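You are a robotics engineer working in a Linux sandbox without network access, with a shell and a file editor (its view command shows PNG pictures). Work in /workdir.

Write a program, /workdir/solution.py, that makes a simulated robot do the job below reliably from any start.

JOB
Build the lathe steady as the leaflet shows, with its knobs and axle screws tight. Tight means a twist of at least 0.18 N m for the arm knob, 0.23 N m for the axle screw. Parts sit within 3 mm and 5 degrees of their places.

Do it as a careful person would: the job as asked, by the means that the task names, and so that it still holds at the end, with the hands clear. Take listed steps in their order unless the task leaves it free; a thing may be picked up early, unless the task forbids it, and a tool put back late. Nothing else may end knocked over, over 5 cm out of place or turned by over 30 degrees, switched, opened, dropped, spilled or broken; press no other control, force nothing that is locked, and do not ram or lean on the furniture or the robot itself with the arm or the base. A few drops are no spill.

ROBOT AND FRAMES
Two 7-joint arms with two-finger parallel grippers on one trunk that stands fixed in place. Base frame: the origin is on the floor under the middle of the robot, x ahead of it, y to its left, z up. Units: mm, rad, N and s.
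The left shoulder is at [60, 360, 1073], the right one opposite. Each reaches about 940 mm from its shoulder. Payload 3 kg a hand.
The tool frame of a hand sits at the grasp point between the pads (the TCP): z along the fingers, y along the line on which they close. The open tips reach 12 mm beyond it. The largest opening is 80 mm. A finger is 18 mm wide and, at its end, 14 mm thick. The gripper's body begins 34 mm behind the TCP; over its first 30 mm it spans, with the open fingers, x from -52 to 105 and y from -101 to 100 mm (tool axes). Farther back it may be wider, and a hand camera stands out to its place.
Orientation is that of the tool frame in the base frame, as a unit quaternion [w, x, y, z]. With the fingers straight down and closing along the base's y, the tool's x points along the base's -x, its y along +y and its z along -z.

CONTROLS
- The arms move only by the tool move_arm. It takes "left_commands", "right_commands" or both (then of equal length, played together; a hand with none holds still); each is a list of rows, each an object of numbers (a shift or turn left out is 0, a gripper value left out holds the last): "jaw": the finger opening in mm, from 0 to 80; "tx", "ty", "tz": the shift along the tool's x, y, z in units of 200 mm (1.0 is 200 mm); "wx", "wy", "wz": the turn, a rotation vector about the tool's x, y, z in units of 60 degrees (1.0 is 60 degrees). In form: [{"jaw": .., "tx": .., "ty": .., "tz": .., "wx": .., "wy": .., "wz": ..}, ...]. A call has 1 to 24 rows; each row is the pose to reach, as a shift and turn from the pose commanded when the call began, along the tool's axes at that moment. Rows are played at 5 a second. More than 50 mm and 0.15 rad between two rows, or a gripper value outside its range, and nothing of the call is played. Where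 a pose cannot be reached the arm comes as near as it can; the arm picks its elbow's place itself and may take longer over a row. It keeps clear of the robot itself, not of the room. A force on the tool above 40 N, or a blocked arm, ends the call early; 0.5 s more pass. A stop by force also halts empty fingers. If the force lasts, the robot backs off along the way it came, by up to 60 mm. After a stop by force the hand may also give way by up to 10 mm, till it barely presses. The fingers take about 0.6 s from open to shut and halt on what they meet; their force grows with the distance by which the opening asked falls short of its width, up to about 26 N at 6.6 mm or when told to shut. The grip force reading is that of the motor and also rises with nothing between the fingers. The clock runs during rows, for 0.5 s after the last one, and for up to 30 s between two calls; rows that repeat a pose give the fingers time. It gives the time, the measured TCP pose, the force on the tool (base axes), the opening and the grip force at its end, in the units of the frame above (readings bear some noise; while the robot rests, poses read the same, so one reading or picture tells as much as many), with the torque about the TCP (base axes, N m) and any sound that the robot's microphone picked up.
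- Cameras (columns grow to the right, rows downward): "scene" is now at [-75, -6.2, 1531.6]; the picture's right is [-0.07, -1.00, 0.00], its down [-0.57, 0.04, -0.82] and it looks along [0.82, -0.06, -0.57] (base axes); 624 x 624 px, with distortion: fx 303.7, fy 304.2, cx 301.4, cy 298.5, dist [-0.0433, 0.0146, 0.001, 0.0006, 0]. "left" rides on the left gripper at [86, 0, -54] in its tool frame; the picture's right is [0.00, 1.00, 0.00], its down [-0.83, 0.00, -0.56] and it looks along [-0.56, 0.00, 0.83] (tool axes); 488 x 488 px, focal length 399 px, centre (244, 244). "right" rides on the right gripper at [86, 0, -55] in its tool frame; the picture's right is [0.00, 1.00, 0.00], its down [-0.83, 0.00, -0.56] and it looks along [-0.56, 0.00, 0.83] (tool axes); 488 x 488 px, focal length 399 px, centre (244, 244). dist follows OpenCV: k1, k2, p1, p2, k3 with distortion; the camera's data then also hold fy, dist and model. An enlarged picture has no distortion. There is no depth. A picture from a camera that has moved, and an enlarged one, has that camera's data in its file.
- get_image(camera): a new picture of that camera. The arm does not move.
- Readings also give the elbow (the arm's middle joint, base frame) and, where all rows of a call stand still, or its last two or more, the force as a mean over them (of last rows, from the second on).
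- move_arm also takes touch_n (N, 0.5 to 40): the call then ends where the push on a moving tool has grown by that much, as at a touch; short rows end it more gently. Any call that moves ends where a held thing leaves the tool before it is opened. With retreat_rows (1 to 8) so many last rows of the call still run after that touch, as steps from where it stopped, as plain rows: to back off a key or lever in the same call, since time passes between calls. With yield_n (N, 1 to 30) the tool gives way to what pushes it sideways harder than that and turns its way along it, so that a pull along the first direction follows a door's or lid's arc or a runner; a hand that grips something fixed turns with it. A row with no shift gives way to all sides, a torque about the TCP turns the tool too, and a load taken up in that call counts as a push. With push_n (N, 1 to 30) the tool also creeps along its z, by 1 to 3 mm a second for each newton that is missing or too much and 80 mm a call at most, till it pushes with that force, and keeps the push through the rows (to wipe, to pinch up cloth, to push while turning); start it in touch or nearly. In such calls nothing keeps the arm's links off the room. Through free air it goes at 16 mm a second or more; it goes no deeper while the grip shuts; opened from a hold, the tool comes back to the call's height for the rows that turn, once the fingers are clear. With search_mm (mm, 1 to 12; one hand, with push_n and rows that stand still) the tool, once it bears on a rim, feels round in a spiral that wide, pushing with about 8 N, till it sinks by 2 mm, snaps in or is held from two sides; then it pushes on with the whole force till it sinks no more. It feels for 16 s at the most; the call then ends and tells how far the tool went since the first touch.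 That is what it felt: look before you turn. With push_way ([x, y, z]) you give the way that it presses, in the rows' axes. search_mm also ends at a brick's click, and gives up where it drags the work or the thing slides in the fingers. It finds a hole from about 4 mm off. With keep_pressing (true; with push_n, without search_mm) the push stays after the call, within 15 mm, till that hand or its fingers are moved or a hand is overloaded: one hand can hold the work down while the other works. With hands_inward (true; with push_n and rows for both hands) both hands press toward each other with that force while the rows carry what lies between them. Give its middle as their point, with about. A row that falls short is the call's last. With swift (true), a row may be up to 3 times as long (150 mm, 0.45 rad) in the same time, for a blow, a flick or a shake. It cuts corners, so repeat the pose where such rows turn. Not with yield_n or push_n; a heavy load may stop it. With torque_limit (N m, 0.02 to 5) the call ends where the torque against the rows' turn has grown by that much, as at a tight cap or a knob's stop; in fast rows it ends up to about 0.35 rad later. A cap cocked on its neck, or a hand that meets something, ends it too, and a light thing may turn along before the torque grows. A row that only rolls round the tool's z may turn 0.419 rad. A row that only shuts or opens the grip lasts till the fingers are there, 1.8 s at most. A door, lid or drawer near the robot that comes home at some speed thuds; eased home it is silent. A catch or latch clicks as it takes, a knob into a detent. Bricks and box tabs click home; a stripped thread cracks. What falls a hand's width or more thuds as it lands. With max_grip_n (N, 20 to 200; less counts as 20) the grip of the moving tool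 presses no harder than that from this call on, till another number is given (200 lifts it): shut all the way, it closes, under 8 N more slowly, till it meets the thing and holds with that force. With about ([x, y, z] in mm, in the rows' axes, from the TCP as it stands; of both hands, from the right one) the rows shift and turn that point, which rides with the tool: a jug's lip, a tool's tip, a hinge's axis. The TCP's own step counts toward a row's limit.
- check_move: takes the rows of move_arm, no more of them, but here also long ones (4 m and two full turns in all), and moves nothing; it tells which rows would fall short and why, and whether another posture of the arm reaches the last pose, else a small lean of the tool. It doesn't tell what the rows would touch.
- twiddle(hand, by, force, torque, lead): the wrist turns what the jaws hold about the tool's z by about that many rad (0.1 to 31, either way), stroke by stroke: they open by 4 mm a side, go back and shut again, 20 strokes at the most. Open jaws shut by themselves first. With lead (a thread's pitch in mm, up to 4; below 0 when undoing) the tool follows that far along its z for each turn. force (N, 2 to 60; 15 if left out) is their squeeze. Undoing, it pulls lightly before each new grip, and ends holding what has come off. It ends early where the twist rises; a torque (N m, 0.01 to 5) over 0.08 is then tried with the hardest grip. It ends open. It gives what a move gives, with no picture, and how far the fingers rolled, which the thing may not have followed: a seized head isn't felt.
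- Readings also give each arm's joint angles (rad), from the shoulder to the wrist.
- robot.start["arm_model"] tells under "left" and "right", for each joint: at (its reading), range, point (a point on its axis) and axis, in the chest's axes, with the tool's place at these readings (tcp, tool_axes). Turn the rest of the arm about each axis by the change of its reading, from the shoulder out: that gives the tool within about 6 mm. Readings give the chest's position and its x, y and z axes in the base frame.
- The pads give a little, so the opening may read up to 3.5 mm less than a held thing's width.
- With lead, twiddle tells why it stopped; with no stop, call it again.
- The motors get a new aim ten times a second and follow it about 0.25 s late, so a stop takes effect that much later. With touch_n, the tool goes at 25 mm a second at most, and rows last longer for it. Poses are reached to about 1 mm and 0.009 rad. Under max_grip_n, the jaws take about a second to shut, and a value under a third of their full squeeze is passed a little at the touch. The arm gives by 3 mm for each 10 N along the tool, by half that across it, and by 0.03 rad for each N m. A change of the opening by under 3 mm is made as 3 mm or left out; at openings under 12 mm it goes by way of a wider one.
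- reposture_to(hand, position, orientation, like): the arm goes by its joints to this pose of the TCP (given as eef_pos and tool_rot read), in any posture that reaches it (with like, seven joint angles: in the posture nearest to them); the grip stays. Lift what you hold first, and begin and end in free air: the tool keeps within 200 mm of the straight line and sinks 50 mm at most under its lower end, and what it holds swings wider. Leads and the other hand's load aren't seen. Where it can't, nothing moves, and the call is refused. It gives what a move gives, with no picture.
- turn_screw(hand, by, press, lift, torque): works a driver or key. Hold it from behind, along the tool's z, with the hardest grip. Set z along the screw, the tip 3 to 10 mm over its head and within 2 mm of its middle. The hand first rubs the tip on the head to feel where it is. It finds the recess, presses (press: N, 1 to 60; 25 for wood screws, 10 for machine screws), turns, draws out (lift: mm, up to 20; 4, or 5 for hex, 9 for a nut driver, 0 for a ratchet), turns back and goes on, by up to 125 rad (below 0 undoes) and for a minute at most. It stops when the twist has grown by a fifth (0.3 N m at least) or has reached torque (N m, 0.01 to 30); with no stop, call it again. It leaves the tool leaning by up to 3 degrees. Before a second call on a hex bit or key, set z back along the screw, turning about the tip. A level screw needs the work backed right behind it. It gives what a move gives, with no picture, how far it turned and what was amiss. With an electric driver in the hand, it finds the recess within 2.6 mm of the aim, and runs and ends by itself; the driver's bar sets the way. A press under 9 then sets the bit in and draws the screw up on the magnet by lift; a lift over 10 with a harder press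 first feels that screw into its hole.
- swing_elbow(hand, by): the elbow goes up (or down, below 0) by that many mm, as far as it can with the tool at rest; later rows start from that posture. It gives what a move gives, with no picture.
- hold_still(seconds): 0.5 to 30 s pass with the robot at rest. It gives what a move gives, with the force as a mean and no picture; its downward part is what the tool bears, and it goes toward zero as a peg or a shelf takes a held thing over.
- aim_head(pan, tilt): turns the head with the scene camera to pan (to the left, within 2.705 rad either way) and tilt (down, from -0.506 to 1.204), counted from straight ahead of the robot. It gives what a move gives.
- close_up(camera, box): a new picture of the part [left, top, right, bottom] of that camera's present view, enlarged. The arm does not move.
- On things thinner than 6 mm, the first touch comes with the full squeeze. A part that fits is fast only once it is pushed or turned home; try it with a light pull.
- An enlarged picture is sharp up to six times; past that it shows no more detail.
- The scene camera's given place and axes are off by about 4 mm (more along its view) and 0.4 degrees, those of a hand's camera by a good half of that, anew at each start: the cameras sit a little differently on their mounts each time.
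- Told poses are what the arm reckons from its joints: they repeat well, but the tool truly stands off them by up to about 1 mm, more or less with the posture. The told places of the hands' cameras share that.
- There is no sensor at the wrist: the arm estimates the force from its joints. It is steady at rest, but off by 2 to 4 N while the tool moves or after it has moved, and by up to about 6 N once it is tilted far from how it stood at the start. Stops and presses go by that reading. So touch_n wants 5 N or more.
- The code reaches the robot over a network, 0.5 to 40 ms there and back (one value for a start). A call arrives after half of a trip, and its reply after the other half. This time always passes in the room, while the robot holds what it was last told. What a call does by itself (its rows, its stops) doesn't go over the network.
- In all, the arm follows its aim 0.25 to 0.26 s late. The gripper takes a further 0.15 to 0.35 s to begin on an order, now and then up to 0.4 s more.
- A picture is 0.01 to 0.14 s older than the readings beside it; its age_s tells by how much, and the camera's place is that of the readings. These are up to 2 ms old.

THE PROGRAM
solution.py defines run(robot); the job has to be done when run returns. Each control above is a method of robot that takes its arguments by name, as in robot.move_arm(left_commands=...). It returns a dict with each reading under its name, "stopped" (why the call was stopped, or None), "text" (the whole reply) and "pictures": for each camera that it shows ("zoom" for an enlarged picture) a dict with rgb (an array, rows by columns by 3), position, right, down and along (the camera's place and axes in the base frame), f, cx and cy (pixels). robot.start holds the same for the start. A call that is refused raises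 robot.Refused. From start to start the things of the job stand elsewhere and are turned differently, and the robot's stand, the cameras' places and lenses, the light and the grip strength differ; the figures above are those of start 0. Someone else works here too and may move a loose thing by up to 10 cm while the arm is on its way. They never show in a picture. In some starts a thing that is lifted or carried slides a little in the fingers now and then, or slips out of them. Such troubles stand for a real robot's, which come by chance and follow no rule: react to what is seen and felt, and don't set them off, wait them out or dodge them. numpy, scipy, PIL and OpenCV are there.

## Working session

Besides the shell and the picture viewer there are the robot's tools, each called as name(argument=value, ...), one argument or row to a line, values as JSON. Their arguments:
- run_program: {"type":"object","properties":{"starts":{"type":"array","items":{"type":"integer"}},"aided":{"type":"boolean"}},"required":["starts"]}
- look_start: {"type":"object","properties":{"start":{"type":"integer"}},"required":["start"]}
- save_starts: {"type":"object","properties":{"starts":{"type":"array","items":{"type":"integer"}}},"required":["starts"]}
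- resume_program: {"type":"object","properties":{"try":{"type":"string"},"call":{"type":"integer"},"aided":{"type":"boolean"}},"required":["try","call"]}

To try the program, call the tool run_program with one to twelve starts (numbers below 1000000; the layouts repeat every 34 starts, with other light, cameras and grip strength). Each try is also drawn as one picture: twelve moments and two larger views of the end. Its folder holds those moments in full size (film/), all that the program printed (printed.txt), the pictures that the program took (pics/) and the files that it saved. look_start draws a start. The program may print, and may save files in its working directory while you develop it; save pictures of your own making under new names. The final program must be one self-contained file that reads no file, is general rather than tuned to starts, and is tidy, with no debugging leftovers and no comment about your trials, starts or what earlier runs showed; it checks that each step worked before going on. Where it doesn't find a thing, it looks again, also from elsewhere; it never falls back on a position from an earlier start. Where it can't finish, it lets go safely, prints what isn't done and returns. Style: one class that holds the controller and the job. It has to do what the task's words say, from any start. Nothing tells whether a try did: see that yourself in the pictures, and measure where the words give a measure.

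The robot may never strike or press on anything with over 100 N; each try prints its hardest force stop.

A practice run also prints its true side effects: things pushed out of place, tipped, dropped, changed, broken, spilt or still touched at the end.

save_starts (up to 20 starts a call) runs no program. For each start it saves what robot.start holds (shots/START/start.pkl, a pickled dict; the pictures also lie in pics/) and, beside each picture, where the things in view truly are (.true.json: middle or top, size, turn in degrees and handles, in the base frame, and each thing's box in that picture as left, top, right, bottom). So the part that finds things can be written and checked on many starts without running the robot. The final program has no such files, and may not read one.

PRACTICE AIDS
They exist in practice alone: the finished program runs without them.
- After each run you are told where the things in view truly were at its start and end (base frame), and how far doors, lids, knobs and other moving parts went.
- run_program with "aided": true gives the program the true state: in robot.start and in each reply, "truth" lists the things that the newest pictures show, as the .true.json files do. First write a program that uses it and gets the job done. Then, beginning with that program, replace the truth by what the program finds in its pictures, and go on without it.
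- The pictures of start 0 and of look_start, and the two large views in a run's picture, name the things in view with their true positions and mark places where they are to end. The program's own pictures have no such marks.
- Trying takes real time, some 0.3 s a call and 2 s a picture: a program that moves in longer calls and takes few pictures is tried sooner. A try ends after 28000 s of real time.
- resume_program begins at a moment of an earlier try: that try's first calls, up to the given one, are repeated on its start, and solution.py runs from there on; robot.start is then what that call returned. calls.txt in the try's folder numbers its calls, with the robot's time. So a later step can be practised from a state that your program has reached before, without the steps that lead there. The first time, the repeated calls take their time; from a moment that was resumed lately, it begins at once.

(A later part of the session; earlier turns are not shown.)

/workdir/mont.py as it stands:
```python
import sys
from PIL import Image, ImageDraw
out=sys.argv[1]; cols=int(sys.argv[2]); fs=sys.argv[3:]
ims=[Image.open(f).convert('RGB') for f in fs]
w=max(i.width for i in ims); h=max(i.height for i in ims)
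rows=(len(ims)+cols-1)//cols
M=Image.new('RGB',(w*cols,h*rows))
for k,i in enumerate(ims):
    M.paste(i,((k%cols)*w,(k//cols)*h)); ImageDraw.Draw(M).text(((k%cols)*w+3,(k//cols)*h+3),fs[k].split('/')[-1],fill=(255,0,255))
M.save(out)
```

```bash
cd /workdir && python3 mont.py pics/m.png 3 runs/026_start1/f0082_sight_ring.jpg runs/026_start1/f0134_sight_ring.jpg runs/026_start1/f0189_sight_ring.jpg runs/026_start1/f0201_sight_ring.jpg runs/026_start1/f0207_sight_ring.jpg runs/026_start1/f0225_sight_ring.jpg; grep -h "twiddle" runs/02[56]_*/log.txt | sed -e 's/.*twiddle//' | cut -c1-330 | head -40; grep -n "def layer" -A4 src/a_geo.py
```

```text
 {'by': 0.8, 'torque': 0.3, 'lead': 1.0} [777.5  36.9 807.5] yaw-157 lean0>-142 F [2.1, -2.1, 1.5] Tz -0.07 w 42.2 None ['fingers rolled: 0.803', 'strokes: 1']
 {'by': 0.8, 'torque': 0.3, 'lead': 1.0} [776.6  37.7 807.6] yaw-155 lean0>12 F [1.4, -0.4, 2.8] Tz -0.12 w 42.2 the twist at the wrist rose to the torque asked for ['fingers rolled: 0.279', 'strokes: 2']
 {'by': 0.8, 'torque': 0.3, 'lead': 1.0} [613.7 -40.5 807.1] yaw-149 lean0>-164 F [2.3, -0.9, 2.5] Tz -0.07 w 42.2 the twist at the wrist rose to the torque asked for ['fingers rolled: 0.017', 'strokes: 2']
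 {'by': 0.8, 'torque': 0.3, 'lead': 1.0} [ 761.  -145.   807.6] yaw91 lean0>-179 F [0.6, 0.9, -1.9] Tz -0.12 w 42.2 None ['fingers rolled: 0.803', 'strokes: 1']
 {'by': 0.8, 'torque': 0.3, 'lead': 1.0} [ 760.2 -145.2  805.9] yaw29 lean0>53 F [-0.3, 1.8, -1.3] Tz -0.09 w 42.2 the twist at the wrist rose to the torque asked for ['fingers rolled: 0.419', 'strokes: 2']
 {'by': 0.8, 'torque': 0.3, 'lead': 1.0} [780.   32.5 806.9] yaw-52 lean0>29 F [-0.3, 1.0, -0.5] Tz -0.13 w 42.1 None ['fingers rolled: 0.803', 'strokes: 1']
 {'by': 0.8, 'torque': 0.3, 'lead': 1.0} [780.   33.3 806.7] yaw17 lean0>174 F [0.1, 0.4, 0.3] Tz -0.17 w 42.3 the twist at the wrist rose to the torque asked for ['fingers rolled: 0.035', 'strokes: 2']
 {'by': 0.8, 'torque': 0.3, 'lead': 1.0} [616.3 -43.  811.3] yaw-51 lean0>109 F [-2.4, 0.8, -0.9] Tz -0.03 w 42.1 None ['fingers rolled: 0.803', 'strokes: 1']
 {'by': 0.8, 'torque': 0.3, 'lead': 1.0} [615.9 -42.6 807.3] yaw-30 lean0>74 F [-1.4, 0.4, 0.0] Tz -0.11 w 42.3 the twist at the wrist rose to the torque asked for ['fingers rolled: 0.035', 'strokes: 2']
 {'by': 0.8, 'torque': 0.3, 'lead': 1.0} [ 759.7 -148.2  811.5] yaw32 lean0>132 F [-1.7, 0.2, 0.6] Tz -0.01 w 42.1 None ['fingers rolled: 0.803', 'strokes: 1']
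 {'by': 0.8, 'torque': 0.3, 'lead': 1.0} [ 760.3 -147.6  807.9] yaw103 lean0>-83 F [0.2, 0.8, -0.2] Tz -0.06 w 42.1 None ['fingers rolled: 0.803', 'strokes: 1']
 {'by': 0.8, 'torque': 0.3, 'lead': 1.0} [ 760.1 -148.3  807.7] yaw-33 lean0>124 F [-1.2, 1.3, 2.1] Tz -0.09 w 42.3 the twist at the wrist rose to the torque asked for ['fingers rolled: 0.017', 'strokes: 2']
 {'by': 0.8, 'torque': 0.3, 'lead': 1.0} [776.7  39.6 808. ] yaw-123 lean0>-61 F [-2.4, -0.4, -1.4] Tz -0.11 w 42.2 None ['fingers rolled: 0.803', 'strokes: 1']
 {'by': 0.8, 'torque': 0.3, 'lead': 1.0} [777.1  41.1 807.6] yaw-35 lean0>72 F [-1.6, 0.8, -1.3] Tz -0.19 w 42.2 None ['fingers rolled: 0.803', 'strokes: 1']
 {'by': 0.8, 'torque': 0.3, 'lead': 1.0} [776.9  40.2 806.7] yaw-33 lean0>-43 F [-1.2, -0.4, -2.3] Tz -0.17 w 42.2 the twist at the wrist rose to the torque asked for ['fingers rolled: 0.349', 'strokes: 2']
 {'by': 0.8, 'torque': 0.3, 'lead': 1.0} [613.3 -37.  806.6] yaw-151 lean0>131 F [-1.5, 0.5, -0.3] Tz -0.08 w 42.2 the twist at the wrist rose to the torque asked for ['fingers rolled: 0.035', 'strokes: 2']
 {'by': 0.8, 'torque': 0.3, 'lead': 1.0} [ 761.8 -140.7  807.1] yaw-32 lean0>-151 F [-0.3, 1.3, -1.2] Tz 0.11 w 42.2 the twist at the wrist rose to the torque asked for ['fingers rolled: 0.279', 'strokes: 2']
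 {'by': 0.8, 'torque': 0.3, 'lead': 1.0} [781.4  32.6 810.6] yaw-77 lean0>51 F [-0.4, -0.8, 1.7] Tz 0.16 w 42.2 None ['fingers rolled: 0.803', 'strokes: 1']
 {'by': 0.8, 'torque': 0.3, 'lead': 1.0} [780.9  34.4 807.1] yaw-68 lean0>10 F [-0.5, -0.7, 0.5] Tz 0.12 w 42.8 None ['fingers rolled: 0.803', 'strokes: 2']
 {'by': 0.8, 'torque': 0.3, 'lead': 1.0} [780.5  33.5 809. ] yaw24 lean0>45 F [0.9, -0.6, 0.7] Tz 0.09 w 42.2 the twist at the wrist rose to the torque asked for ['fingers rolled: 0.017', 'strokes: 2']
 {'by': 0.8, 'torque': 0.3, 'lead': 1.0} [616.1 -41.7 811.2] yaw-120 lean0>-60 F [-0.1, -0.5, 0.8] Tz -0.09 w 42.2 None ['fingers rolled: 0.803', 'strokes: 1']
 {'by': 0.8, 'torque': 0.3, 'lead': 1.0} [616.1 -38.6 807.9] yaw138 lean0>114 F [-0.3, -0.9, 1.5] Tz 0.03 w 42.2 the twist at the wrist rose to the torque asked for ['fingers rolled: 0.0', 'strokes: 2']
 {'by': 0.8, 'torque': 0.3, 'lead': 1.0} [ 760.5 -146.   812.6] yaw-57 lean0>53 F [0.6, -2.2, 0.7] Tz -0.1 w 42.2 None ['fingers rolled: 0.803', 'strokes: 1']
 {'by': 0.8, 'torque': 0.3, 'lead': 1.0} [ 760.8 -146.3  811.2] yaw66 lean0>-146 F [0.2, -1.1, 1.7] Tz -0.08 w 42.2 None ['fingers rolled: 0.803', 'strokes: 1']
 {'by': 0.8, 'torque': 0.3, 'lead': 1.0} [ 760.6 -146.7  807.8] yaw128 lean0>64 F [0.4, -1.7, -0.5] Tz -0.16 w 42.2 the twist at the wrist rose to the torque asked for ['fingers rolled: 0.035', 'strokes: 2']
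 {'by': 0.8, 'torque': 0.3, 'lead': 1.0} [ 757.  -166.7  808.5] yaw88 lean0>120 F [0.5, -0.7, 0.4] Tz 0.15 w 42.2 None ['fingers rolled: 0.803', 'strokes: 1']
 {'by': 0.8, 'torque': 0.3, 'lead': 1.0} [ 757.5 -166.9  807.1] yaw4 lean0>29 F [0.4, -1.7, -0.9] Tz 0.17 w 42.2 the twist at the wrist rose to the torque asked for ['fingers rolled: 0.017', 'strokes: 2']
 {'by': -0.8, 'torque': 0.19} [ 752.1 -170.2  806.8] yaw66 lean0>33 F [1.3, -1.6, 1.2] Tz 0.1 w 42.2 the twist at the wrist rose to the torque asked for ['fingers rolled: -0.017', 'strokes: 2']
 {'by': 0.8, 'torque': 0.3, 'lead': 1.0} [ 755.6 -169.4  808.8] yaw-45 lean0>-22 F [1.0, 0.1, 0.2] Tz -0.03 w 42.1 None ['fingers rolled: 0.803', 'strokes: 2']
 {'by': 0.8, 'torque': 0.3, 'lead': 1.0} [ 756.2 -167.   807. ] yaw-57 lean0>75 F [3.3, 0.2, 1.8] Tz 0.05 w 42.1 the twist at the wrist rose to the torque asked for ['fingers rolled: 0.017', 'strokes: 2']
 {'by': -0.8, 'torque': 0.19} [ 755.7 -170.6  805.9] yaw62 lean0>-40 F [1.6, -1.0, -0.1] Tz -0.1 w 42.1 the twist at the wrist rose to the torque asked for ['fingers rolled: 0.0', 'strokes: 2']
 {'by': 0.8, 'torque': 0.3, 'lead': 1.0} [ 758.3 -166.7  807.7] yaw122 lean0>61 F [-0.7, -0.2, -0.1] Tz -0.08 w 42.2 the twist at the wrist rose to the torque asked for ['fingers rolled: 0.175', 'strokes: 2']
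 {'by': -0.8, 'torque': 0.19} [ 752.6 -164.8  807.3] yaw61 lean0>165 F [-2.0, -0.3, 0.6] Tz -0.02 w 42.2 the twist at the wrist rose to the torque asked for ['fingers rolled: -0.017', 'strokes: 2']
 {'by': 0.8, 'torque': 0.3, 'lead': 1.0} [ 762.1 -172.3  807.5] yaw87 lean0>-162 F [-1.2, 0.2, -0.1] Tz -0.07 w 42.2 None ['fingers rolled: 0.803', 'strokes: 1']
 {'by': 0.8, 'torque': 0.3, 'lead': 1.0} [ 763.9 -171.5  807.4] yaw58 lean0>15 F [-0.2, 0.9, 1.5] Tz -0.19 w 42.2 None ['fingers rolled: 0.803', 'strokes: 1']
 {'by': 0.8, 'torque': 0.3, 'lead': 1.0} [ 762.4 -171.1  807.5] yaw126 lean0>-82 F [0.5, 0.0, 0.8] Tz 0.1 w 42.2 None ['fingers rolled: 0.803', 'strokes: 1']
 {'by': 0.8, 'torque': 0.3, 'lead': 1.0} [ 762.6 -172.   807.5] yaw-178 lean0>72 F [-0.4, -0.1, -0.1] Tz -0.15 w 42.2 the twist at the wrist rose to the torque asked for ['fingers rolled: 0.017', 'strokes: 2']
 {'by': -0.8, 'torque': 0.19} [ 761.2 -174.8  806.6] yaw61 lean0>-59 F [-0.3, 1.5, 0.3] Tz -0.03 w 42.2 the twist at the wrist rose to the torque asked for ['fingers rolled: 0.0', 'strokes: 2']
164:def layer(*solids, dark=False, marks=()):
165-    """Solids of one colour. Marks are the outlines of openings: (polygon, direction that it faces)."""
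166-    return Bag(solids=solids, dark=dark, marks=marks)
167-
168-
```

View /workdir/pics/m.png

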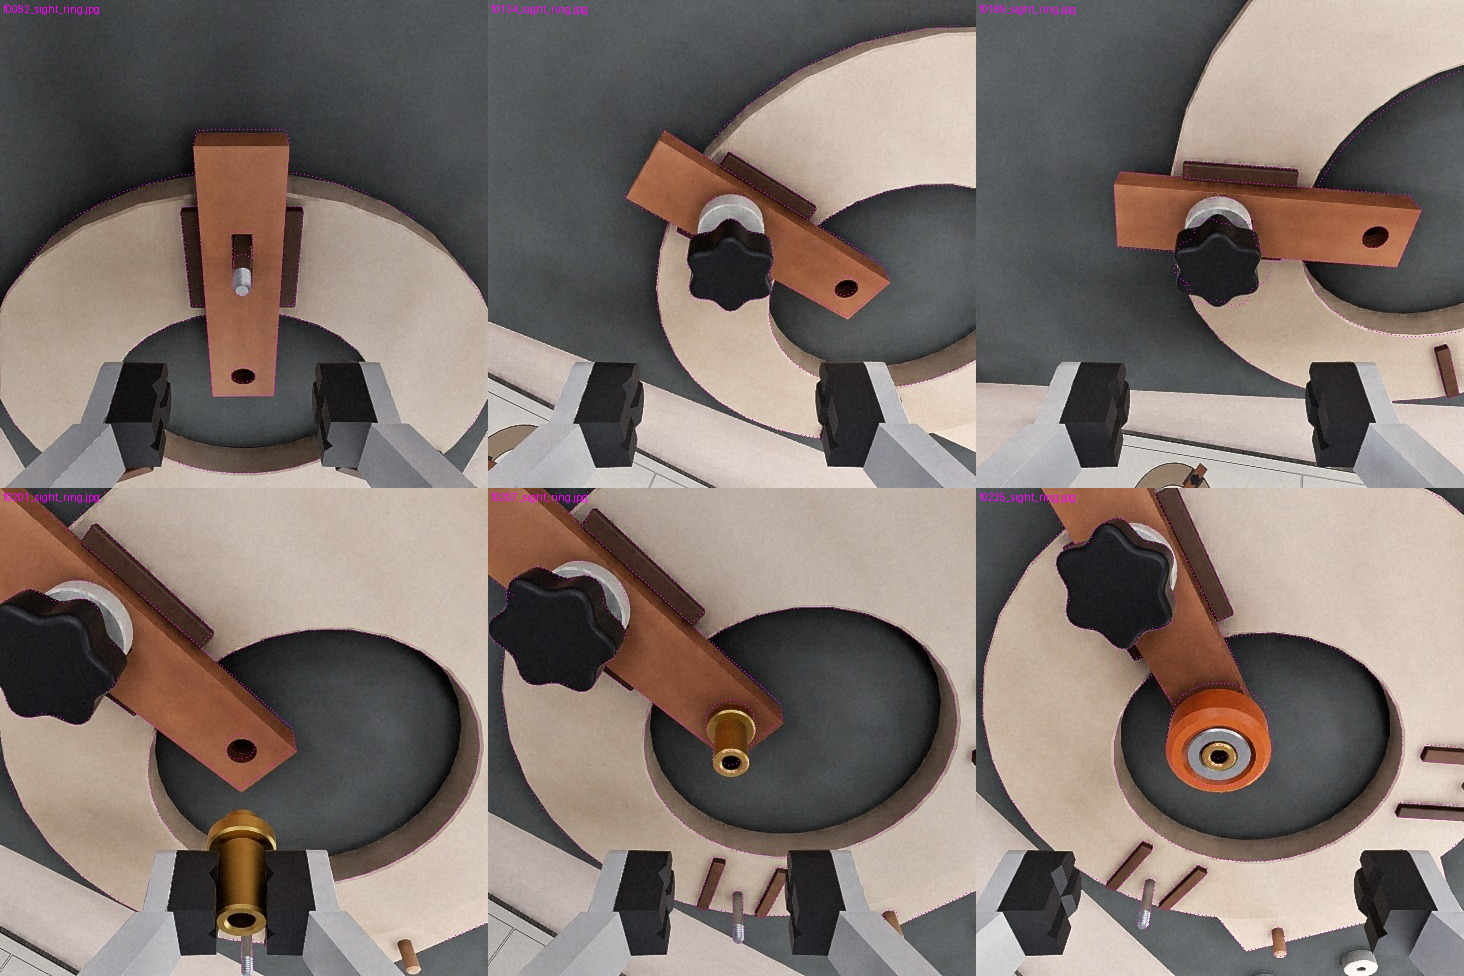

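```bash
cd /workdir && cat ed.py | head -20; sed -n 1,168p src/a_geo.py
```

```text
"""tiny edit helper: from ed import *; use('src/g_ctrl.py'); sub(a,b); between(a,b,new); save()"""
S={}
def use(p):
    if S: save()
    S['p']='/workdir/'+p; S['s']=open(S['p']).read()
def sub(a,b):
    assert S['s'].count(a)==1,(S['s'].count(a),a); S['s']=S['s'].replace(a,b)
def between(a,b,new):
    s=S['s']; assert s.count(a)==1,(s.count(a),a); i=s.index(a); j=s.index(b,i+1) if b else len(s); S['s']=s[:i]+new+s[j:]
def save(): open(S['p'],'w').write(S['s'])
"""Builds the lathe steady shown on the leaflet with a two-armed robot.

Units are mm, rad, N and s. A pose is a 4 x 4 matrix; a part's own z axis
points up when the part is mounted, and its origin lies on its lowest face.
"""
from functools import cache
from itertools import product
from types import SimpleNamespace as Bag

import cv2
import numpy as np
from scipy.optimize import least_squares
from scipy.spatial.transform import Rotation

deg = np.radians
UP = np.array([0.0, 0.0, 1.0])
HANDS = ("left", "right")


# ---------------------------------------------------------------- poses

def unit(v):
    v = np.asarray(v, float)
    return v / (np.linalg.norm(v) + 1e-12)


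def units(vectors):
    return vectors / (np.linalg.norm(vectors, axis=-1, keepdims=True) + 1e-9)


def ramp(values, low, high):
    return np.clip((values - low) / (high - low), 0, 1)


def turn(vector):
    """Rotation matrix of a rotation vector."""
    return cv2.Rodrigues(np.asarray(vector, float))[0]


def turn_vector(matrix):
    return Rotation.from_matrix(matrix).as_rotvec()


def heading(angle):
    return np.array([np.cos(angle), np.sin(angle), 0.0])


def bearing(v):
    return float(np.arctan2(v[1], v[0]))


def wrap(angle, period=2 * np.pi):
    return (angle + period / 2) % period - period / 2


def angle_between(a, b):
    return float(np.arccos(np.clip(unit(a) @ unit(b), -1, 1)))


def pose(position=(0, 0, 0), rotation=None):
    result = np.eye(4)
    result[:3, 3] = position
    if rotation is not None:
        result[:3, :3] = rotation
    return result


def level_pose(position, yaw=0.0):
    return pose(position, turn(UP * yaw))


def apply(frame, points):
    return np.asarray(points, float) @ frame[:3, :3].T + frame[:3, 3]


def inverse(frame):
    return pose(-frame[:3, :3].T @ frame[:3, 3], frame[:3, :3].T)


def shifted(frame, shift):
    return pose(frame[:3, 3] + shift, frame[:3, :3])


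def turned(frame, vector, about):
    """The frame turned by a rotation vector about a point."""
    rotation = turn(vector)
    return pose(about + rotation @ (frame[:3, 3] - about), rotation @ frame[:3, :3])


def swing(a, b):
    """Rotation vector of the shortest turn from direction a to direction b."""
    axis = np.cross(a, b)
    if np.linalg.norm(axis) < 1e-9:
        axis = np.cross(a, [0.6, 0.8, 0.1])
    return unit(axis) * angle_between(a, b)


def blend(a, b, share):
    """The pose that lies a share of the way from a to b."""
    spin = turn_vector(b[:3, :3] @ a[:3, :3].T)
    return pose(a[:3, 3] + share * (b[:3, 3] - a[:3, 3]), turn(spin * share) @ a[:3, :3])


def line(a, b, step=45.0):
    """Poses on the straight way from a to b, no more than a step and 0.135 rad apart."""
    way = inverse(a) @ b
    count = int(np.ceil(max(np.linalg.norm(way[:3, 3]) / step, np.linalg.norm(turn_vector(way[:3, :3])) / 0.135, 1)))
    return [blend(a, b, row / count) for row in range(1, count + 1)]


def tool_pose(position, yaw, lean=0.0, toward=0.0):
    """Fingers down with the camera on the side of yaw + pi, then leaned so
    that the fingers point a little toward the bearing `toward`."""
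    tip = turn(np.cross(heading(toward), UP) * lean)
    return pose(position, tip @ turn(UP * yaw) @ np.diag([-1.0, 1.0, -1.0]))


# ---------------------------------------------------------------- solids

def circle(radius, z, centre=(0, 0), corners=32):
    a = np.arange(corners) * 2 * np.pi / corners
    return np.c_[centre[0] + radius * np.cos(a), centre[1] + radius * np.sin(a), np.full(corners, float(z))]


def rectangle(length, width, z, centre=(0, 0)):
    signs = np.array([[1, 1], [-1, 1], [-1, -1], [1, -1]])
    return np.c_[signs * [length / 2, width / 2] + centre, np.full(4, float(z))]


def cylinder(radius, low, high, centre=(0, 0), chamfer=0.0, corners=32):
    rings = [(radius - chamfer, low), (radius, low + chamfer), (radius, high - chamfer), (radius - chamfer, high)]
    cloud = np.vstack([circle(r, z, centre, corners) for r, z in rings[:None if chamfer else 0] or rings[1:3]])
    return Bag(round=True, frame=pose([*centre, (low + high) / 2]), cloud=cloud, bore=0.0,
               half=np.array([radius, radius, (high - low) / 2]))


def block(length, width, low, high, centre=(0, 0), yaw=0.0):
    frame = level_pose([*centre, (low + high) / 2], yaw)
    half = np.array([length, width, high - low]) / 2
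    cloud = apply(frame, np.vstack([rectangle(length, width, z) for z in (-half[2], half[2])]))
    return Bag(round=False, frame=frame, cloud=cloud, half=half)


def placed(frame, solid):
    return Bag(**{**vars(solid), "frame": frame @ solid.frame, "cloud": apply(frame, solid.cloud)})


def shell(low, high, spacing):
    """Points on the surface of a box."""
    axes = [np.linspace(a, b, int(np.ceil((b - a) / spacing)) + 1) for a, b in zip(low, high)]
    points = np.stack(np.meshgrid(*axes), -1).reshape(-1, 3)
    return points[(np.isclose(points, low) | np.isclose(points, high)).any(1)]


def skin(solid):
    """Points on the surface of a solid."""
    points = shell(-solid.half, solid.half, max(3.0, solid.half.max() / 12))
    if solid.round:
        across = np.abs(points[:, :2]).max(1) / (np.hypot(*points[:, :2].T) + 1e-9)
        points[:, :2] *= across[:, None]
    return apply(solid.frame, points)


def layer(*solids, dark=False, marks=()):
    """Solids of one colour. Marks are the outlines of openings: (polygon, direction that it faces)."""
    return Bag(solids=solids, dark=dark, marks=marks)
```

```bash
cd /workdir && cat src/d_space.py src/e_find.py
```

```text
# ---------------------------------------------------------------- reach

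SHOULDERS = {"left": np.array([60.0, 360.0, 1073.0]), "right": np.array([60.0, -360.0, 1073.0])}
SIDES = {"left": 1, "right": -1}
UPPER_ARM, FOREARM, FOREARM_KINK, WRIST_OFFSET, HAND_LENGTH = 326.6, 392.8, 0.212, 88.0, 207.0
ROLL_MIDDLE, ROLL_RANGE = -0.785, 2.862


def posture(hand, frames):
    """Shoulder-to-wrist distance, wrist bend, last joint's angle and forearm twist for tool poses, with the elbow up."""
    axis = frames[..., :3, 2]
    back = frames[..., :3, 3] - HAND_LENGTH * axis - SHOULDERS[hand]
    forearm = units(back * [1, 1, 0])
    for _ in range(4):
        offset = units(forearm - (forearm * axis).sum(-1, keepdims=True) * axis)
        wrist = back - WRIST_OFFSET * offset
        stretch = np.linalg.norm(wrist, axis=-1, keepdims=True)
        corner = np.arccos(np.clip((stretch ** 2 + FOREARM ** 2 - UPPER_ARM ** 2) / (2 * stretch * FOREARM), -1, 1))
        pitch = np.arcsin(wrist[..., 2:] / stretch) - corner - FOREARM_KINK
        forearm = np.cos(pitch) * units(wrist * [1, 1, 0]) + np.sin(pitch) * UP
    roll = np.arctan2(-(offset * frames[..., :3, 1]).sum(-1), -(offset * frames[..., :3, 0]).sum(-1))
    bend = np.arccos(np.clip((forearm * axis).sum(-1), -1, 1))
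    twist = np.arccos((units(np.cross(UP, wrist)) * units(np.cross(forearm, axis))).sum(-1))
    return stretch[..., 0], bend, ROLL_MIDDLE + wrap(SIDES[hand] * roll - ROLL_MIDDLE), twist


def strain(hand, frames):
    """Cost of coming near the arm's limits; infinite beyond them."""
    stretch, bend, roll, twist = posture(hand, frames)
    nearness = np.maximum([(stretch - 685) / 25, (0.7 - bend) / 0.3, (np.abs(roll - ROLL_MIDDLE) - 2.3) / 0.4, (twist - 1.7) / 0.55], 0)
    return np.where(nearness.max(0) > 1, np.inf, (nearness ** 2).sum(0))


def attitude(frame):
    """The yaw and the lean (as a level vector) that give this frame through tool_pose."""
    tilt = swing(-UP, frame[:3, 2])
    return bearing(-(turn(-tilt) @ frame[:3, 0])), np.cross(UP, tilt)


def sweep(hand, start, end, roll):
    """Tool poses from start to end, four to a row, along which the last joint turns evenly from its angle `roll`."""
    leans, rolls = [attitude(frame)[1] for frame in (start, end)], posture(hand, np.array([start, end]))[2]
    rolls[0] = roll + wrap(rolls[0] - roll)

    def poses(shares):
        mixed = np.c_[1 - shares, shares]
        frames = np.array([tool_pose(position, 0.0, np.linalg.norm(lean), bearing(lean))
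                           for position, lean in zip(mixed @ [start[:3, 3], end[:3, 3]], mixed @ leans)])
        return frames @ [level_pose((0, 0, 0), spin) for spin in SIDES[hand] * (posture(hand, frames)[2] - mixed @ rolls)]

    shares = np.linspace(0, 1, 61)
    steps = np.diff(poses(shares), axis=0)
    rows = np.maximum(np.linalg.norm(steps[:, :3, 3], axis=1) / 44, np.linalg.norm(steps[:, :3, :3], axis=(1, 2)) / 0.18)
    rows = np.r_[0, np.cumsum(rows + 1e-6)]
    return poses(np.interp(np.linspace(0, rows[-1], 4 * int(np.ceil(rows[-1])) + 1), rows, shares))


# ---------------------------------------------------------------- free space

MAP_CORNER, MAP_SIZE = np.array([400, -900]), (800, 1700)
HAND_BOXES = (((-20, -100, -104), (20, 100, -34)), ((-52, -16, -80), (-31, 16, -42)),
              ((24, -14, -80), (70, 14, -62)), ((70, -15, -78), (103, 15, -44)))
HAND = np.vstack([*[shell(low, high, 13) for low, high in HAND_BOXES],
                  *[circle(44 if z > -150 else 58, z, corners=20) for z in range(-105, -280, -22)]])
HAND_CORNERS = np.vstack([shell(low, high, 999) for low, high in HAND_BOXES])


@cache
def fingers(inner, opening, spacing=3.6):
    """Points around the room that the fingers pass while they close from an opening to an inner width."""
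    points = shell((-9, 0, -33), (9, 14 + (opening - inner) / 2, 12), spacing)
    points = points[(points[:, 2] > 4) | (np.abs(points[:, 0]) > 8.9) & ((points[:, 1] == 0) | (points[:, 1] == points[:, 1].max()))]
    points[:, 1] += inner / 2 + (points[:, 1] > 0) * np.maximum(-8 - points[:, 2], 0) * 0.8
    return np.vstack([points, points * [1, -1, 1]])


def finger_blocks(opening):
    return [block(18.5, thick, low, high, (0, side * (opening + thick + 1) / 2))
            for side in (1, -1) for thick, low, high in ((14, -8, 12.5), (32, -34, -8))]


def build_up(heights, solids):
    """A copy of a height map with solids standing on it."""
    heights = heights.copy()
    for solid in solids:
        corners = solid.cloud[:, :2] - MAP_CORNER
        low = np.clip(corners.min(0).astype(int) - 2, 0, np.array(MAP_SIZE) - 1)
        high = np.clip(corners.max(0).astype(int) + 3, low + 1, MAP_SIZE)
        mask = np.zeros(high - low, np.uint8)
        paint(mask, (corners - low)[:, ::-1])
        if getattr(solid, "bore", 0):
            paint(mask, (apply(solid.frame, circle(solid.bore, 0))[:, :2] - MAP_CORNER - low)[:, ::-1], 0)
        patch = heights[low[0]:high[0], low[1]:high[1]]
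        patch[mask > 0] = np.maximum(patch[mask > 0], solid.cloud[:, 2].max())
    return heights


def widen(heights, margin):
    return cv2.dilate(heights, cv2.getStructuringElement(cv2.MORPH_ELLIPSE, (2 * margin + 1,) * 2))


def height_at(heights, points):
    cells = np.clip(np.rint(points[..., :2] - MAP_CORNER).astype(int), 0, np.array(MAP_SIZE) - 1)
    return heights[cells[..., 0], cells[..., 1]]


def headroom(heights, frames, points):
    """How far points that ride on frames stay above a height map."""
    world = points @ np.swapaxes(frames[..., :3, :3], -1, -2) + frames[..., None, :3, 3]
    return (world[..., 2] - height_at(heights, world)).min(-1)

# ---------------------------------------------------------------- finding things

def plan_view(shot, image, middle, span, step):
    """A square of the level through middle, seen from straight above (rows along x), and its points."""
    ticks = np.arange(-span, span + 1, step)
    points = middle + np.stack([*np.meshgrid(ticks, ticks, indexing="ij"), np.zeros((len(ticks),) * 2)], -1)
    return sample(image, project(shot, points)), points


def find_ring(shot, layers, level):
    """The fit of the ring, which is sought as a bright band between a dark bore and a dark surround."""
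    grey = cv2.GaussianBlur(shot.image.mean(-1), (0, 0), 1.5 * scale_at(shot, unproject(shot, shot.centre, level)))
    grey = np.minimum(grey, np.percentile(grey, 70))
    view, points = plan_view(shot, grey, unproject(shot, shot.centre, level + RING_TOP), 330, 3)
    radius = np.hypot(*np.meshgrid(*[np.arange(-141, 142, 3)] * 2))
    bands = [(radius > low) & (radius < high) for low, high in ((69, 122), (45, 62), (130, 142))]
    pattern = sum(weight * band / band.sum() for weight, band in zip((2, -1, -1), bands))
    centre = points.reshape(-1, 3)[cv2.filter2D(view, -1, pattern).argmax()] - UP * RING_TOP
    ring = fit([shot], [layer(MODELS["ring"].solids[0])], pose(centre), [8, 8, 5, 0, 0, 0], 10).pose
    bright = np.array([[x, y, RING_TOP] for x in (-132, -144) for y in np.linspace(-62, 62, 6)])
    dim = np.vstack([bright * [0, 1, 1] - [160, 0, 0], [[-130, 80, RING_TOP], [-130, -80, RING_TOP]],
                     *[solid.cloud[4:] * 0.7 + solid.frame[:3, 3] * 0.3 for solid in MODELS["ring"].layers[1].solids]])
    frames = [ring @ level_pose((0, 0, 0), yaw) for yaw in deg(np.arange(0, 360, 2))]
    merit = [np.subtract(*[sample(grey, project(shot, apply(frame, spots))[None]).mean() for spots in (bright, dim)])
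             for frame in frames]
    return max((fit([shot], layers, frames[(np.argmax(merit) + third) % 180], [3, 3, 4, 0, 0, 0.05], 5)
                for third in (0, 60, 120)), key=lambda found: found.match)


COUNTS = {"arm": 3, "foot": 1, "wheel": 3, "axle": 3, "screw": 3, "knob": 3, "washer": 3}
SLACK = 0.6
BARS, DISCS = ("arm", "foot"), ("washer", "wheel")
REST_TILTS = {"arm": [0], "foot": [0], "washer": [0, 90], "wheel": [0, 90], "knob": [0, 53, 90, 180],
              "axle": [0, 99], "screw": [80]}


def greenness(logs):
    return logs[..., 1] - (logs[..., 0] + logs[..., 2]) / 2


def tones(shot, ground, level):
    """Log colours, freed of exposure and cast so that the mat, which lies at `level`, reads zero."""
    logs = np.log(cv2.GaussianBlur(shot.image, (0, 0), 1) + 4)
    grid = np.stack(np.meshgrid(*[np.linspace(4, side - 5, 30) for side in shot.size]), -1)
    points, colours = unproject(shot, grid, level), sample(logs, grid)
    heights = height_at(ground, points)
    usable = in_view(shot, points) & (np.abs(heights - level) < 35) & (greenness(colours) < 0.15)
    offsets = colours - np.where(np.abs(heights - level)[..., None] < 1, 0, [0.74, 0.65, 0.63])
    return logs - np.median(offsets[usable if usable.any() else ...].reshape(-1, 3), 0).astype(np.float32)


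def likeness(kind, logs):
    """How well colours (see tones) suit a kind of part, from 0 to 1."""
    light, warmth, green = logs.mean(-1), logs[..., 0] - logs[..., 2], greenness(logs)
    if kind in ("knob", "screw"):
        dark = ramp(-light - 5 * green, 0.1, 0.7) if kind == "knob" else ramp(-light, 0.3, 2.0)
        return dark * (1 - ramp(warmth, 0.25, 0.5)) * (1 - ramp(green, 0.1, 0.2))
    if kind == "washer":
        return ramp(light - 2.5 * warmth, 0.25, 0.75) * (1 - ramp(green, 0.1, 0.2))
    if kind in BARS:
        return ramp(warmth, 0.2, 0.32) * (0.5 + 0.5 * ramp((green - 0.03 * warmth) * (1 if kind == "foot" else -1), -0.02, 0.02))
    return ramp(warmth, 0.3, 0.55) * (0.2 + 0.8 * ramp((green - 0.13 * warmth) * (1 if kind == "axle" else -1), -0.03, 0.03))


def colour_share(kind, shots, frame):
    """How much of a part's place has the part's colour, in the picture where that is most."""
    solids = MODELS[kind].layers[-1].solids
    points = apply(frame, np.vstack([0.8 * skin(solid)[::3] + 0.2 * solid.frame[:3, 3] for solid in solids]))
    shares = [likeness(kind, sample(shot.tones, project(shot, points)[None])[0][in_sight(shot, points)]) for shot in shots]
    return float(max(share.sum() / max(len(share), 0.3 * len(points)) for share in shares))


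def centred(kind, centre, rotation):
    return pose(centre - rotation @ MODELS[kind].middle, rotation)


def centre_of(thing):
    return apply(thing.pose, MODELS[thing.kind].middle)


def tilt_of(frame):
    return angle_between(frame[:3, 2], UP)


def terrain(heights):
    """A height map with a narrowed and a widened copy, which allow for errors beside steps."""
    return Bag(exact=heights, narrow=-widen(-heights, 2), wide=widen(heights, 2))


def lowered(kind, frame, ground):
    """The frame moved up or down till the part touches the ground."""
    return shifted(frame, -UP * headroom(ground.narrow, frame, MODELS[kind].skin))


def overhang(kind, frame, ground):
    """How far a part's middle lies outside the points that bear it."""
    points = apply(frame, MODELS[kind].skin)
    borne = points[points[:, 2] - height_at(ground.wide, points) < 2, :2]
    if len(borne) < 2:
        return np.inf
    middle = apply(frame, MODELS[kind].middle)[:2]
    return max(0.0, -cv2.pointPolygonTest(cv2.convexHull((borne - middle).astype(np.float32)), (0, 0), True))


def attitudes(kind, tilts, step):
    """Rotations of a part with these tilts, about every so many degrees around."""
    found = []
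    for tilt in tilts:
        span = 360 if tilt % 180 or kind in BARS else 60 if kind == "knob" else 1
        spin = turn(UP * deg(30 if kind == "knob" else 0))
        found += [turn(UP * yaw) @ turn([0, deg(tilt), 0]) @ spin for yaw in deg(np.arange(0, span, step))]
    return found


def levelled(kind, frame):
    """The frame turned to the nearest tilt that the part can have on level ground."""
    if kind in DISCS and frame[2, 2] < 0:
        frame = frame @ pose(2 * MODELS[kind].middle, turn([np.pi, 0, 0]))
    tilt = deg(min(REST_TILTS[kind], key=lambda rest: abs(deg(rest) - tilt_of(frame))))
    axis = heading(bearing(frame[:3, 2])) * np.sin(tilt) + UP * np.cos(tilt)
    return turned(frame, swing(frame[:3, 2], axis), apply(frame, MODELS[kind].middle))


def grounded(kind, frame, shots, ground):
    """The frame moved along the line of sight till the part touches the ground."""
    ray = np.mean([shot.frame[:3, 3] for shot in shots], 0) - apply(frame, MODELS[kind].middle)
    frames = np.array([shifted(frame, ray / ray[2] * rise) for rise in np.arange(-14, 14.1, 1.0)])
    return lowered(kind, frames[np.abs(headroom(ground.narrow, frames, MODELS[kind].skin)).argmin()], ground)


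def examine(kind, shots, frame, ground, reach):
    """Fits a loose part near a pose, as lying flat and as leaning, and gives the likelier with its merit."""
    shape, tip = MODELS[kind], 0.08 if kind in BARS else 0.3
    first = fit(shots, shape.layers, frame, [reach, reach, 2, tip, tip, 0.3], reach, shape.middle, SLACK)
    things = [Bag(kind=kind, pose=first.pose, flat=False, merit=0.0)]
    for flat, start in ((True, levelled(kind, first.pose)), (False, first.pose)) if first.match > 0.3 else ():
        doubt = [2, 2, 0.05, 0, 0, 0.1] if flat else [2, 2, 0.3, tip / 2, tip / 2, 0.1]
        found = fit(shots, shape.layers, grounded(kind, start, shots, ground), doubt, 2.5, shape.middle, SLACK)
        merit = found.match * min(1.0, found.seen / 25) * ramp(colour_share(kind, shots, found.pose), 0.05, 0.5)
        merit -= 0.06 * (not flat) + 0.05 * min(4.0, overhang(kind, found.pose, ground))
        things.append(Bag(kind=kind, pose=found.pose, flat=flat, merit=float(merit)))
    return max(things, key=lambda thing: thing.merit)


def identify(kind, shots, centre, rotations, ground):
    """The best fit of a part around a place. If no given rotation serves well, other attitudes are tried."""
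    def best(frames, *rivals):
        fits = [examine(kind, shots, lowered(kind, frame, ground), ground, 10 if kind in BARS else 6) for frame in frames]
        return max([*rivals, *fits], key=lambda thing: thing.merit)

    thing = best([centred(kind, centre, rotation) for rotation in rotations])
    if kind in (*BARS, "screw") and 0.2 < thing.merit < 0.9:
        length = thing.pose[:3, 2] * 8 if kind == "screw" else thing.pose[:3, 0] * 14
        thing = best([shifted(thing.pose, length * steps) for steps in (-2, -1, 1, 2)], thing)
    if thing.flat and thing.merit > (0.85 if kind in BARS else 0.68) or colour_share(kind, shots, thing.pose) < 0.15:
        return thing
    if kind in BARS:
        return best([turned(thing.pose, thing.pose[:3, axis] * tip, centre_of(thing))
                     for axis, tip in ((0, 0.3), (0, -0.3), (1, 0.1), (1, -0.1))], thing)
    tilts = {"screw": (55, 85, 115), "axle": (45, 80, 115), "knob": (25, 55, 90)}.get(kind, (25, 55))
    return best([centred(kind, centre, rotation) for rotation in attitudes(kind, tilts, 45)], thing)


def stencil(kind, rotation, step):
    """A filter that answers to a part's outline as seen from above."""
    half = int((70 if kind in BARS else 32) / step)
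    frame, body = centred(kind, np.zeros(3), rotation), np.zeros((2 * half + 1,) * 2, np.uint8)
    for solid in MODELS[kind].solids:
        paint(body, apply(frame, solid.cloud)[:, 1::-1] / step + half)
    around = cv2.dilate(body, np.ones((7, 7), np.uint8)).astype(np.float32) - body
    if kind in DISCS and rotation[2, 2] > 0.9:
        cv2.circle(body, (half, half), int((3 if kind == "washer" else 10) / step), 0, -1)
    return (body / body.sum() - around / around.sum()).astype(np.float32)


def mosaic(shots, level):
    """The tones of pictures that were taken from one place, as seen from above on a level."""
    middle = np.mean([unproject(shot, (shot.size - 1) / 2, level) for shot in shots], 0)
    view = None
    for shot in shots:
        colours, points = plan_view(shot, shot.tones, middle, 250, 2)
        seen = in_view(shot, points, -4)
        view = view or Bag(tones=colours, points=points, seen=seen, step=2, eye=shot.frame[:3, 3])
        view.tones[seen], view.seen = colours[seen], view.seen | seen
    return view


def footprint(solids, view, margin):
    """The mask of solids in a view from above."""
    mask, level = np.zeros(view.seen.shape, np.uint8), view.points[0, 0, 2]
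    for solid in solids:
        points = view.eye + (solid.cloud - view.eye) * (level - view.eye[2]) / (solid.cloud[:, 2:] - view.eye[2])
        paint(mask, (points - view.points[0, 0])[:, 1::-1] / view.step)
    return widen(mask, int(np.ceil(margin / view.step))) > 0


def sightings(kind, view, ground, known, count):
    """Places that look like a part: (strength, centre, likely rotations). `known` solids are left out."""
    rotations = attitudes(kind, REST_TILTS[kind], 10 if kind in BARS else 15)
    rise = height_at(ground.wide, view.points) - view.points[..., 2]
    vacant = view.seen & ~footprint(known, view, 2) & (rise > -25)
    evidence = (likeness(kind, view.tones) * vacant).astype(np.float32)
    answers = np.array([cv2.filter2D(evidence, -1, stencil(kind, rotation, view.step)) for rotation in rotations])
    best = answers.max(0) * (vacant & (rise < 60))
    for _ in range(count):
        peak = np.unravel_index(best.argmax(), best.shape)
        order = np.argsort(-answers[(slice(None), *peak)])
        chosen = [*order[:2], *[index for index in order if rotations[index][2, 2] > 0.9][:1]]
        centre = view.points[peak]
        lift = height_at(ground.narrow, centre) + (6 if kind == "screw" else MODELS[kind].middle[2]) - centre[2]
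        yield best[peak], centre + (view.eye - centre) * lift / (view.eye - centre)[2], [rotations[i] for i in set(chosen)]
        best[np.linalg.norm(view.points - centre, axis=-1) < (40 if kind in BARS else 14)] = 0


def facing(shots, point):
    """The shots that show some of the surroundings of a point."""
    return [shot for shot in shots if (np.abs(project(shot, point) - shot.size / 2) < shot.size / 2 + 25).all()]


def overlap(first, second):
    """Whether two fits claim the same room."""
    near = np.linalg.norm(centre_of(first) - centre_of(second))
    return near < (25 if first.kind in BARS else 7 if "screw" in (first.kind, second.kind) else 15)


def find_parts(kind, wanted, shots, views, ground, known):
    """The best `wanted` loose parts of a kind."""
    found, tried = [], []
    places = [place for view in views for place in sightings(kind, view, ground, known, wanted + 3)]
    for strength, centre, rotations in sorted(places, key=lambda place: -place[0]):
        if strength < 0.08 or len(tried) > wanted + 8 or sum(thing.merit > 0.5 for thing in found) >= wanted:
            break
        spots = tried + [centre_of(thing) for thing in found if thing.merit > 0.5]
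        if all(np.hypot(*(centre - spot)[:2]) > 8 for spot in spots) and facing(shots, centre):
            tried.append(centre)
            thing = identify(kind, facing(shots, centre), centre, rotations, ground)
            if thing.merit > max([0.3] + [other.merit for other in found if overlap(thing, other)]):
                found = [other for other in found if not overlap(thing, other)] + [thing]
    return sorted(found, key=lambda thing: -thing.merit)[:wanted]


def fit_key(shots, board, frame):
    """The fit of the key, which can lean in its block, from about this pose."""
    screen = build_up(np.zeros(MAP_SIZE, np.float32), [placed(board, MODELS["board"].solids[-1])])
    shots = [Bag(**{**vars(shot), "screen": screen}) for shot in shots]
    for reach in (6, 2):
        found = fit(shots, MODELS["key"].layers, frame, [0.4, 0.4, 0.5, 0.04, 0.04, 0.2], reach, UP * 22, SLACK * (len(shots) > 1))
        frame = found.pose
    return found


def cloth_solids(view):
    """Blocks that stand for a green cloth in a view from above."""
    green = cv2.erode((view.seen & (greenness(view.tones) > 0.2) & (likeness("axle", view.tones) < 0.1)).astype(np.uint8),
                      np.ones((5, 5), np.uint8))
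    return [block(14, 14, 0, point[2] + 15, point[:2]) for point in view.points[::4, ::4][green[::4, ::4] > 0]]


def bench_heights(board):
    """Height map of the bench with the board, the leaflet that leans behind it and the planks beside that."""
    leaflet = [block(200, 760, 0, 50 + 1.7 * depth, (292 + depth, 0)) for depth in range(0, 160, 10)]
    planks = [block(200, 220, 0, 25, (262, y)) for y in (-555, 555)]
    solids = [block(900, 1350, -50, -BOARD_TOP, (255, 0)), block(310, 800, -BOARD_TOP, 0), *MODELS["board"].solids[1:]]
    return build_up(np.zeros(MAP_SIZE, np.float32), [placed(board, solid) for solid in solids + leaflet + planks])


def solids_of(things):
    return [placed(thing.pose, solid) for thing in things for solid in MODELS[thing.kind].solids]
```

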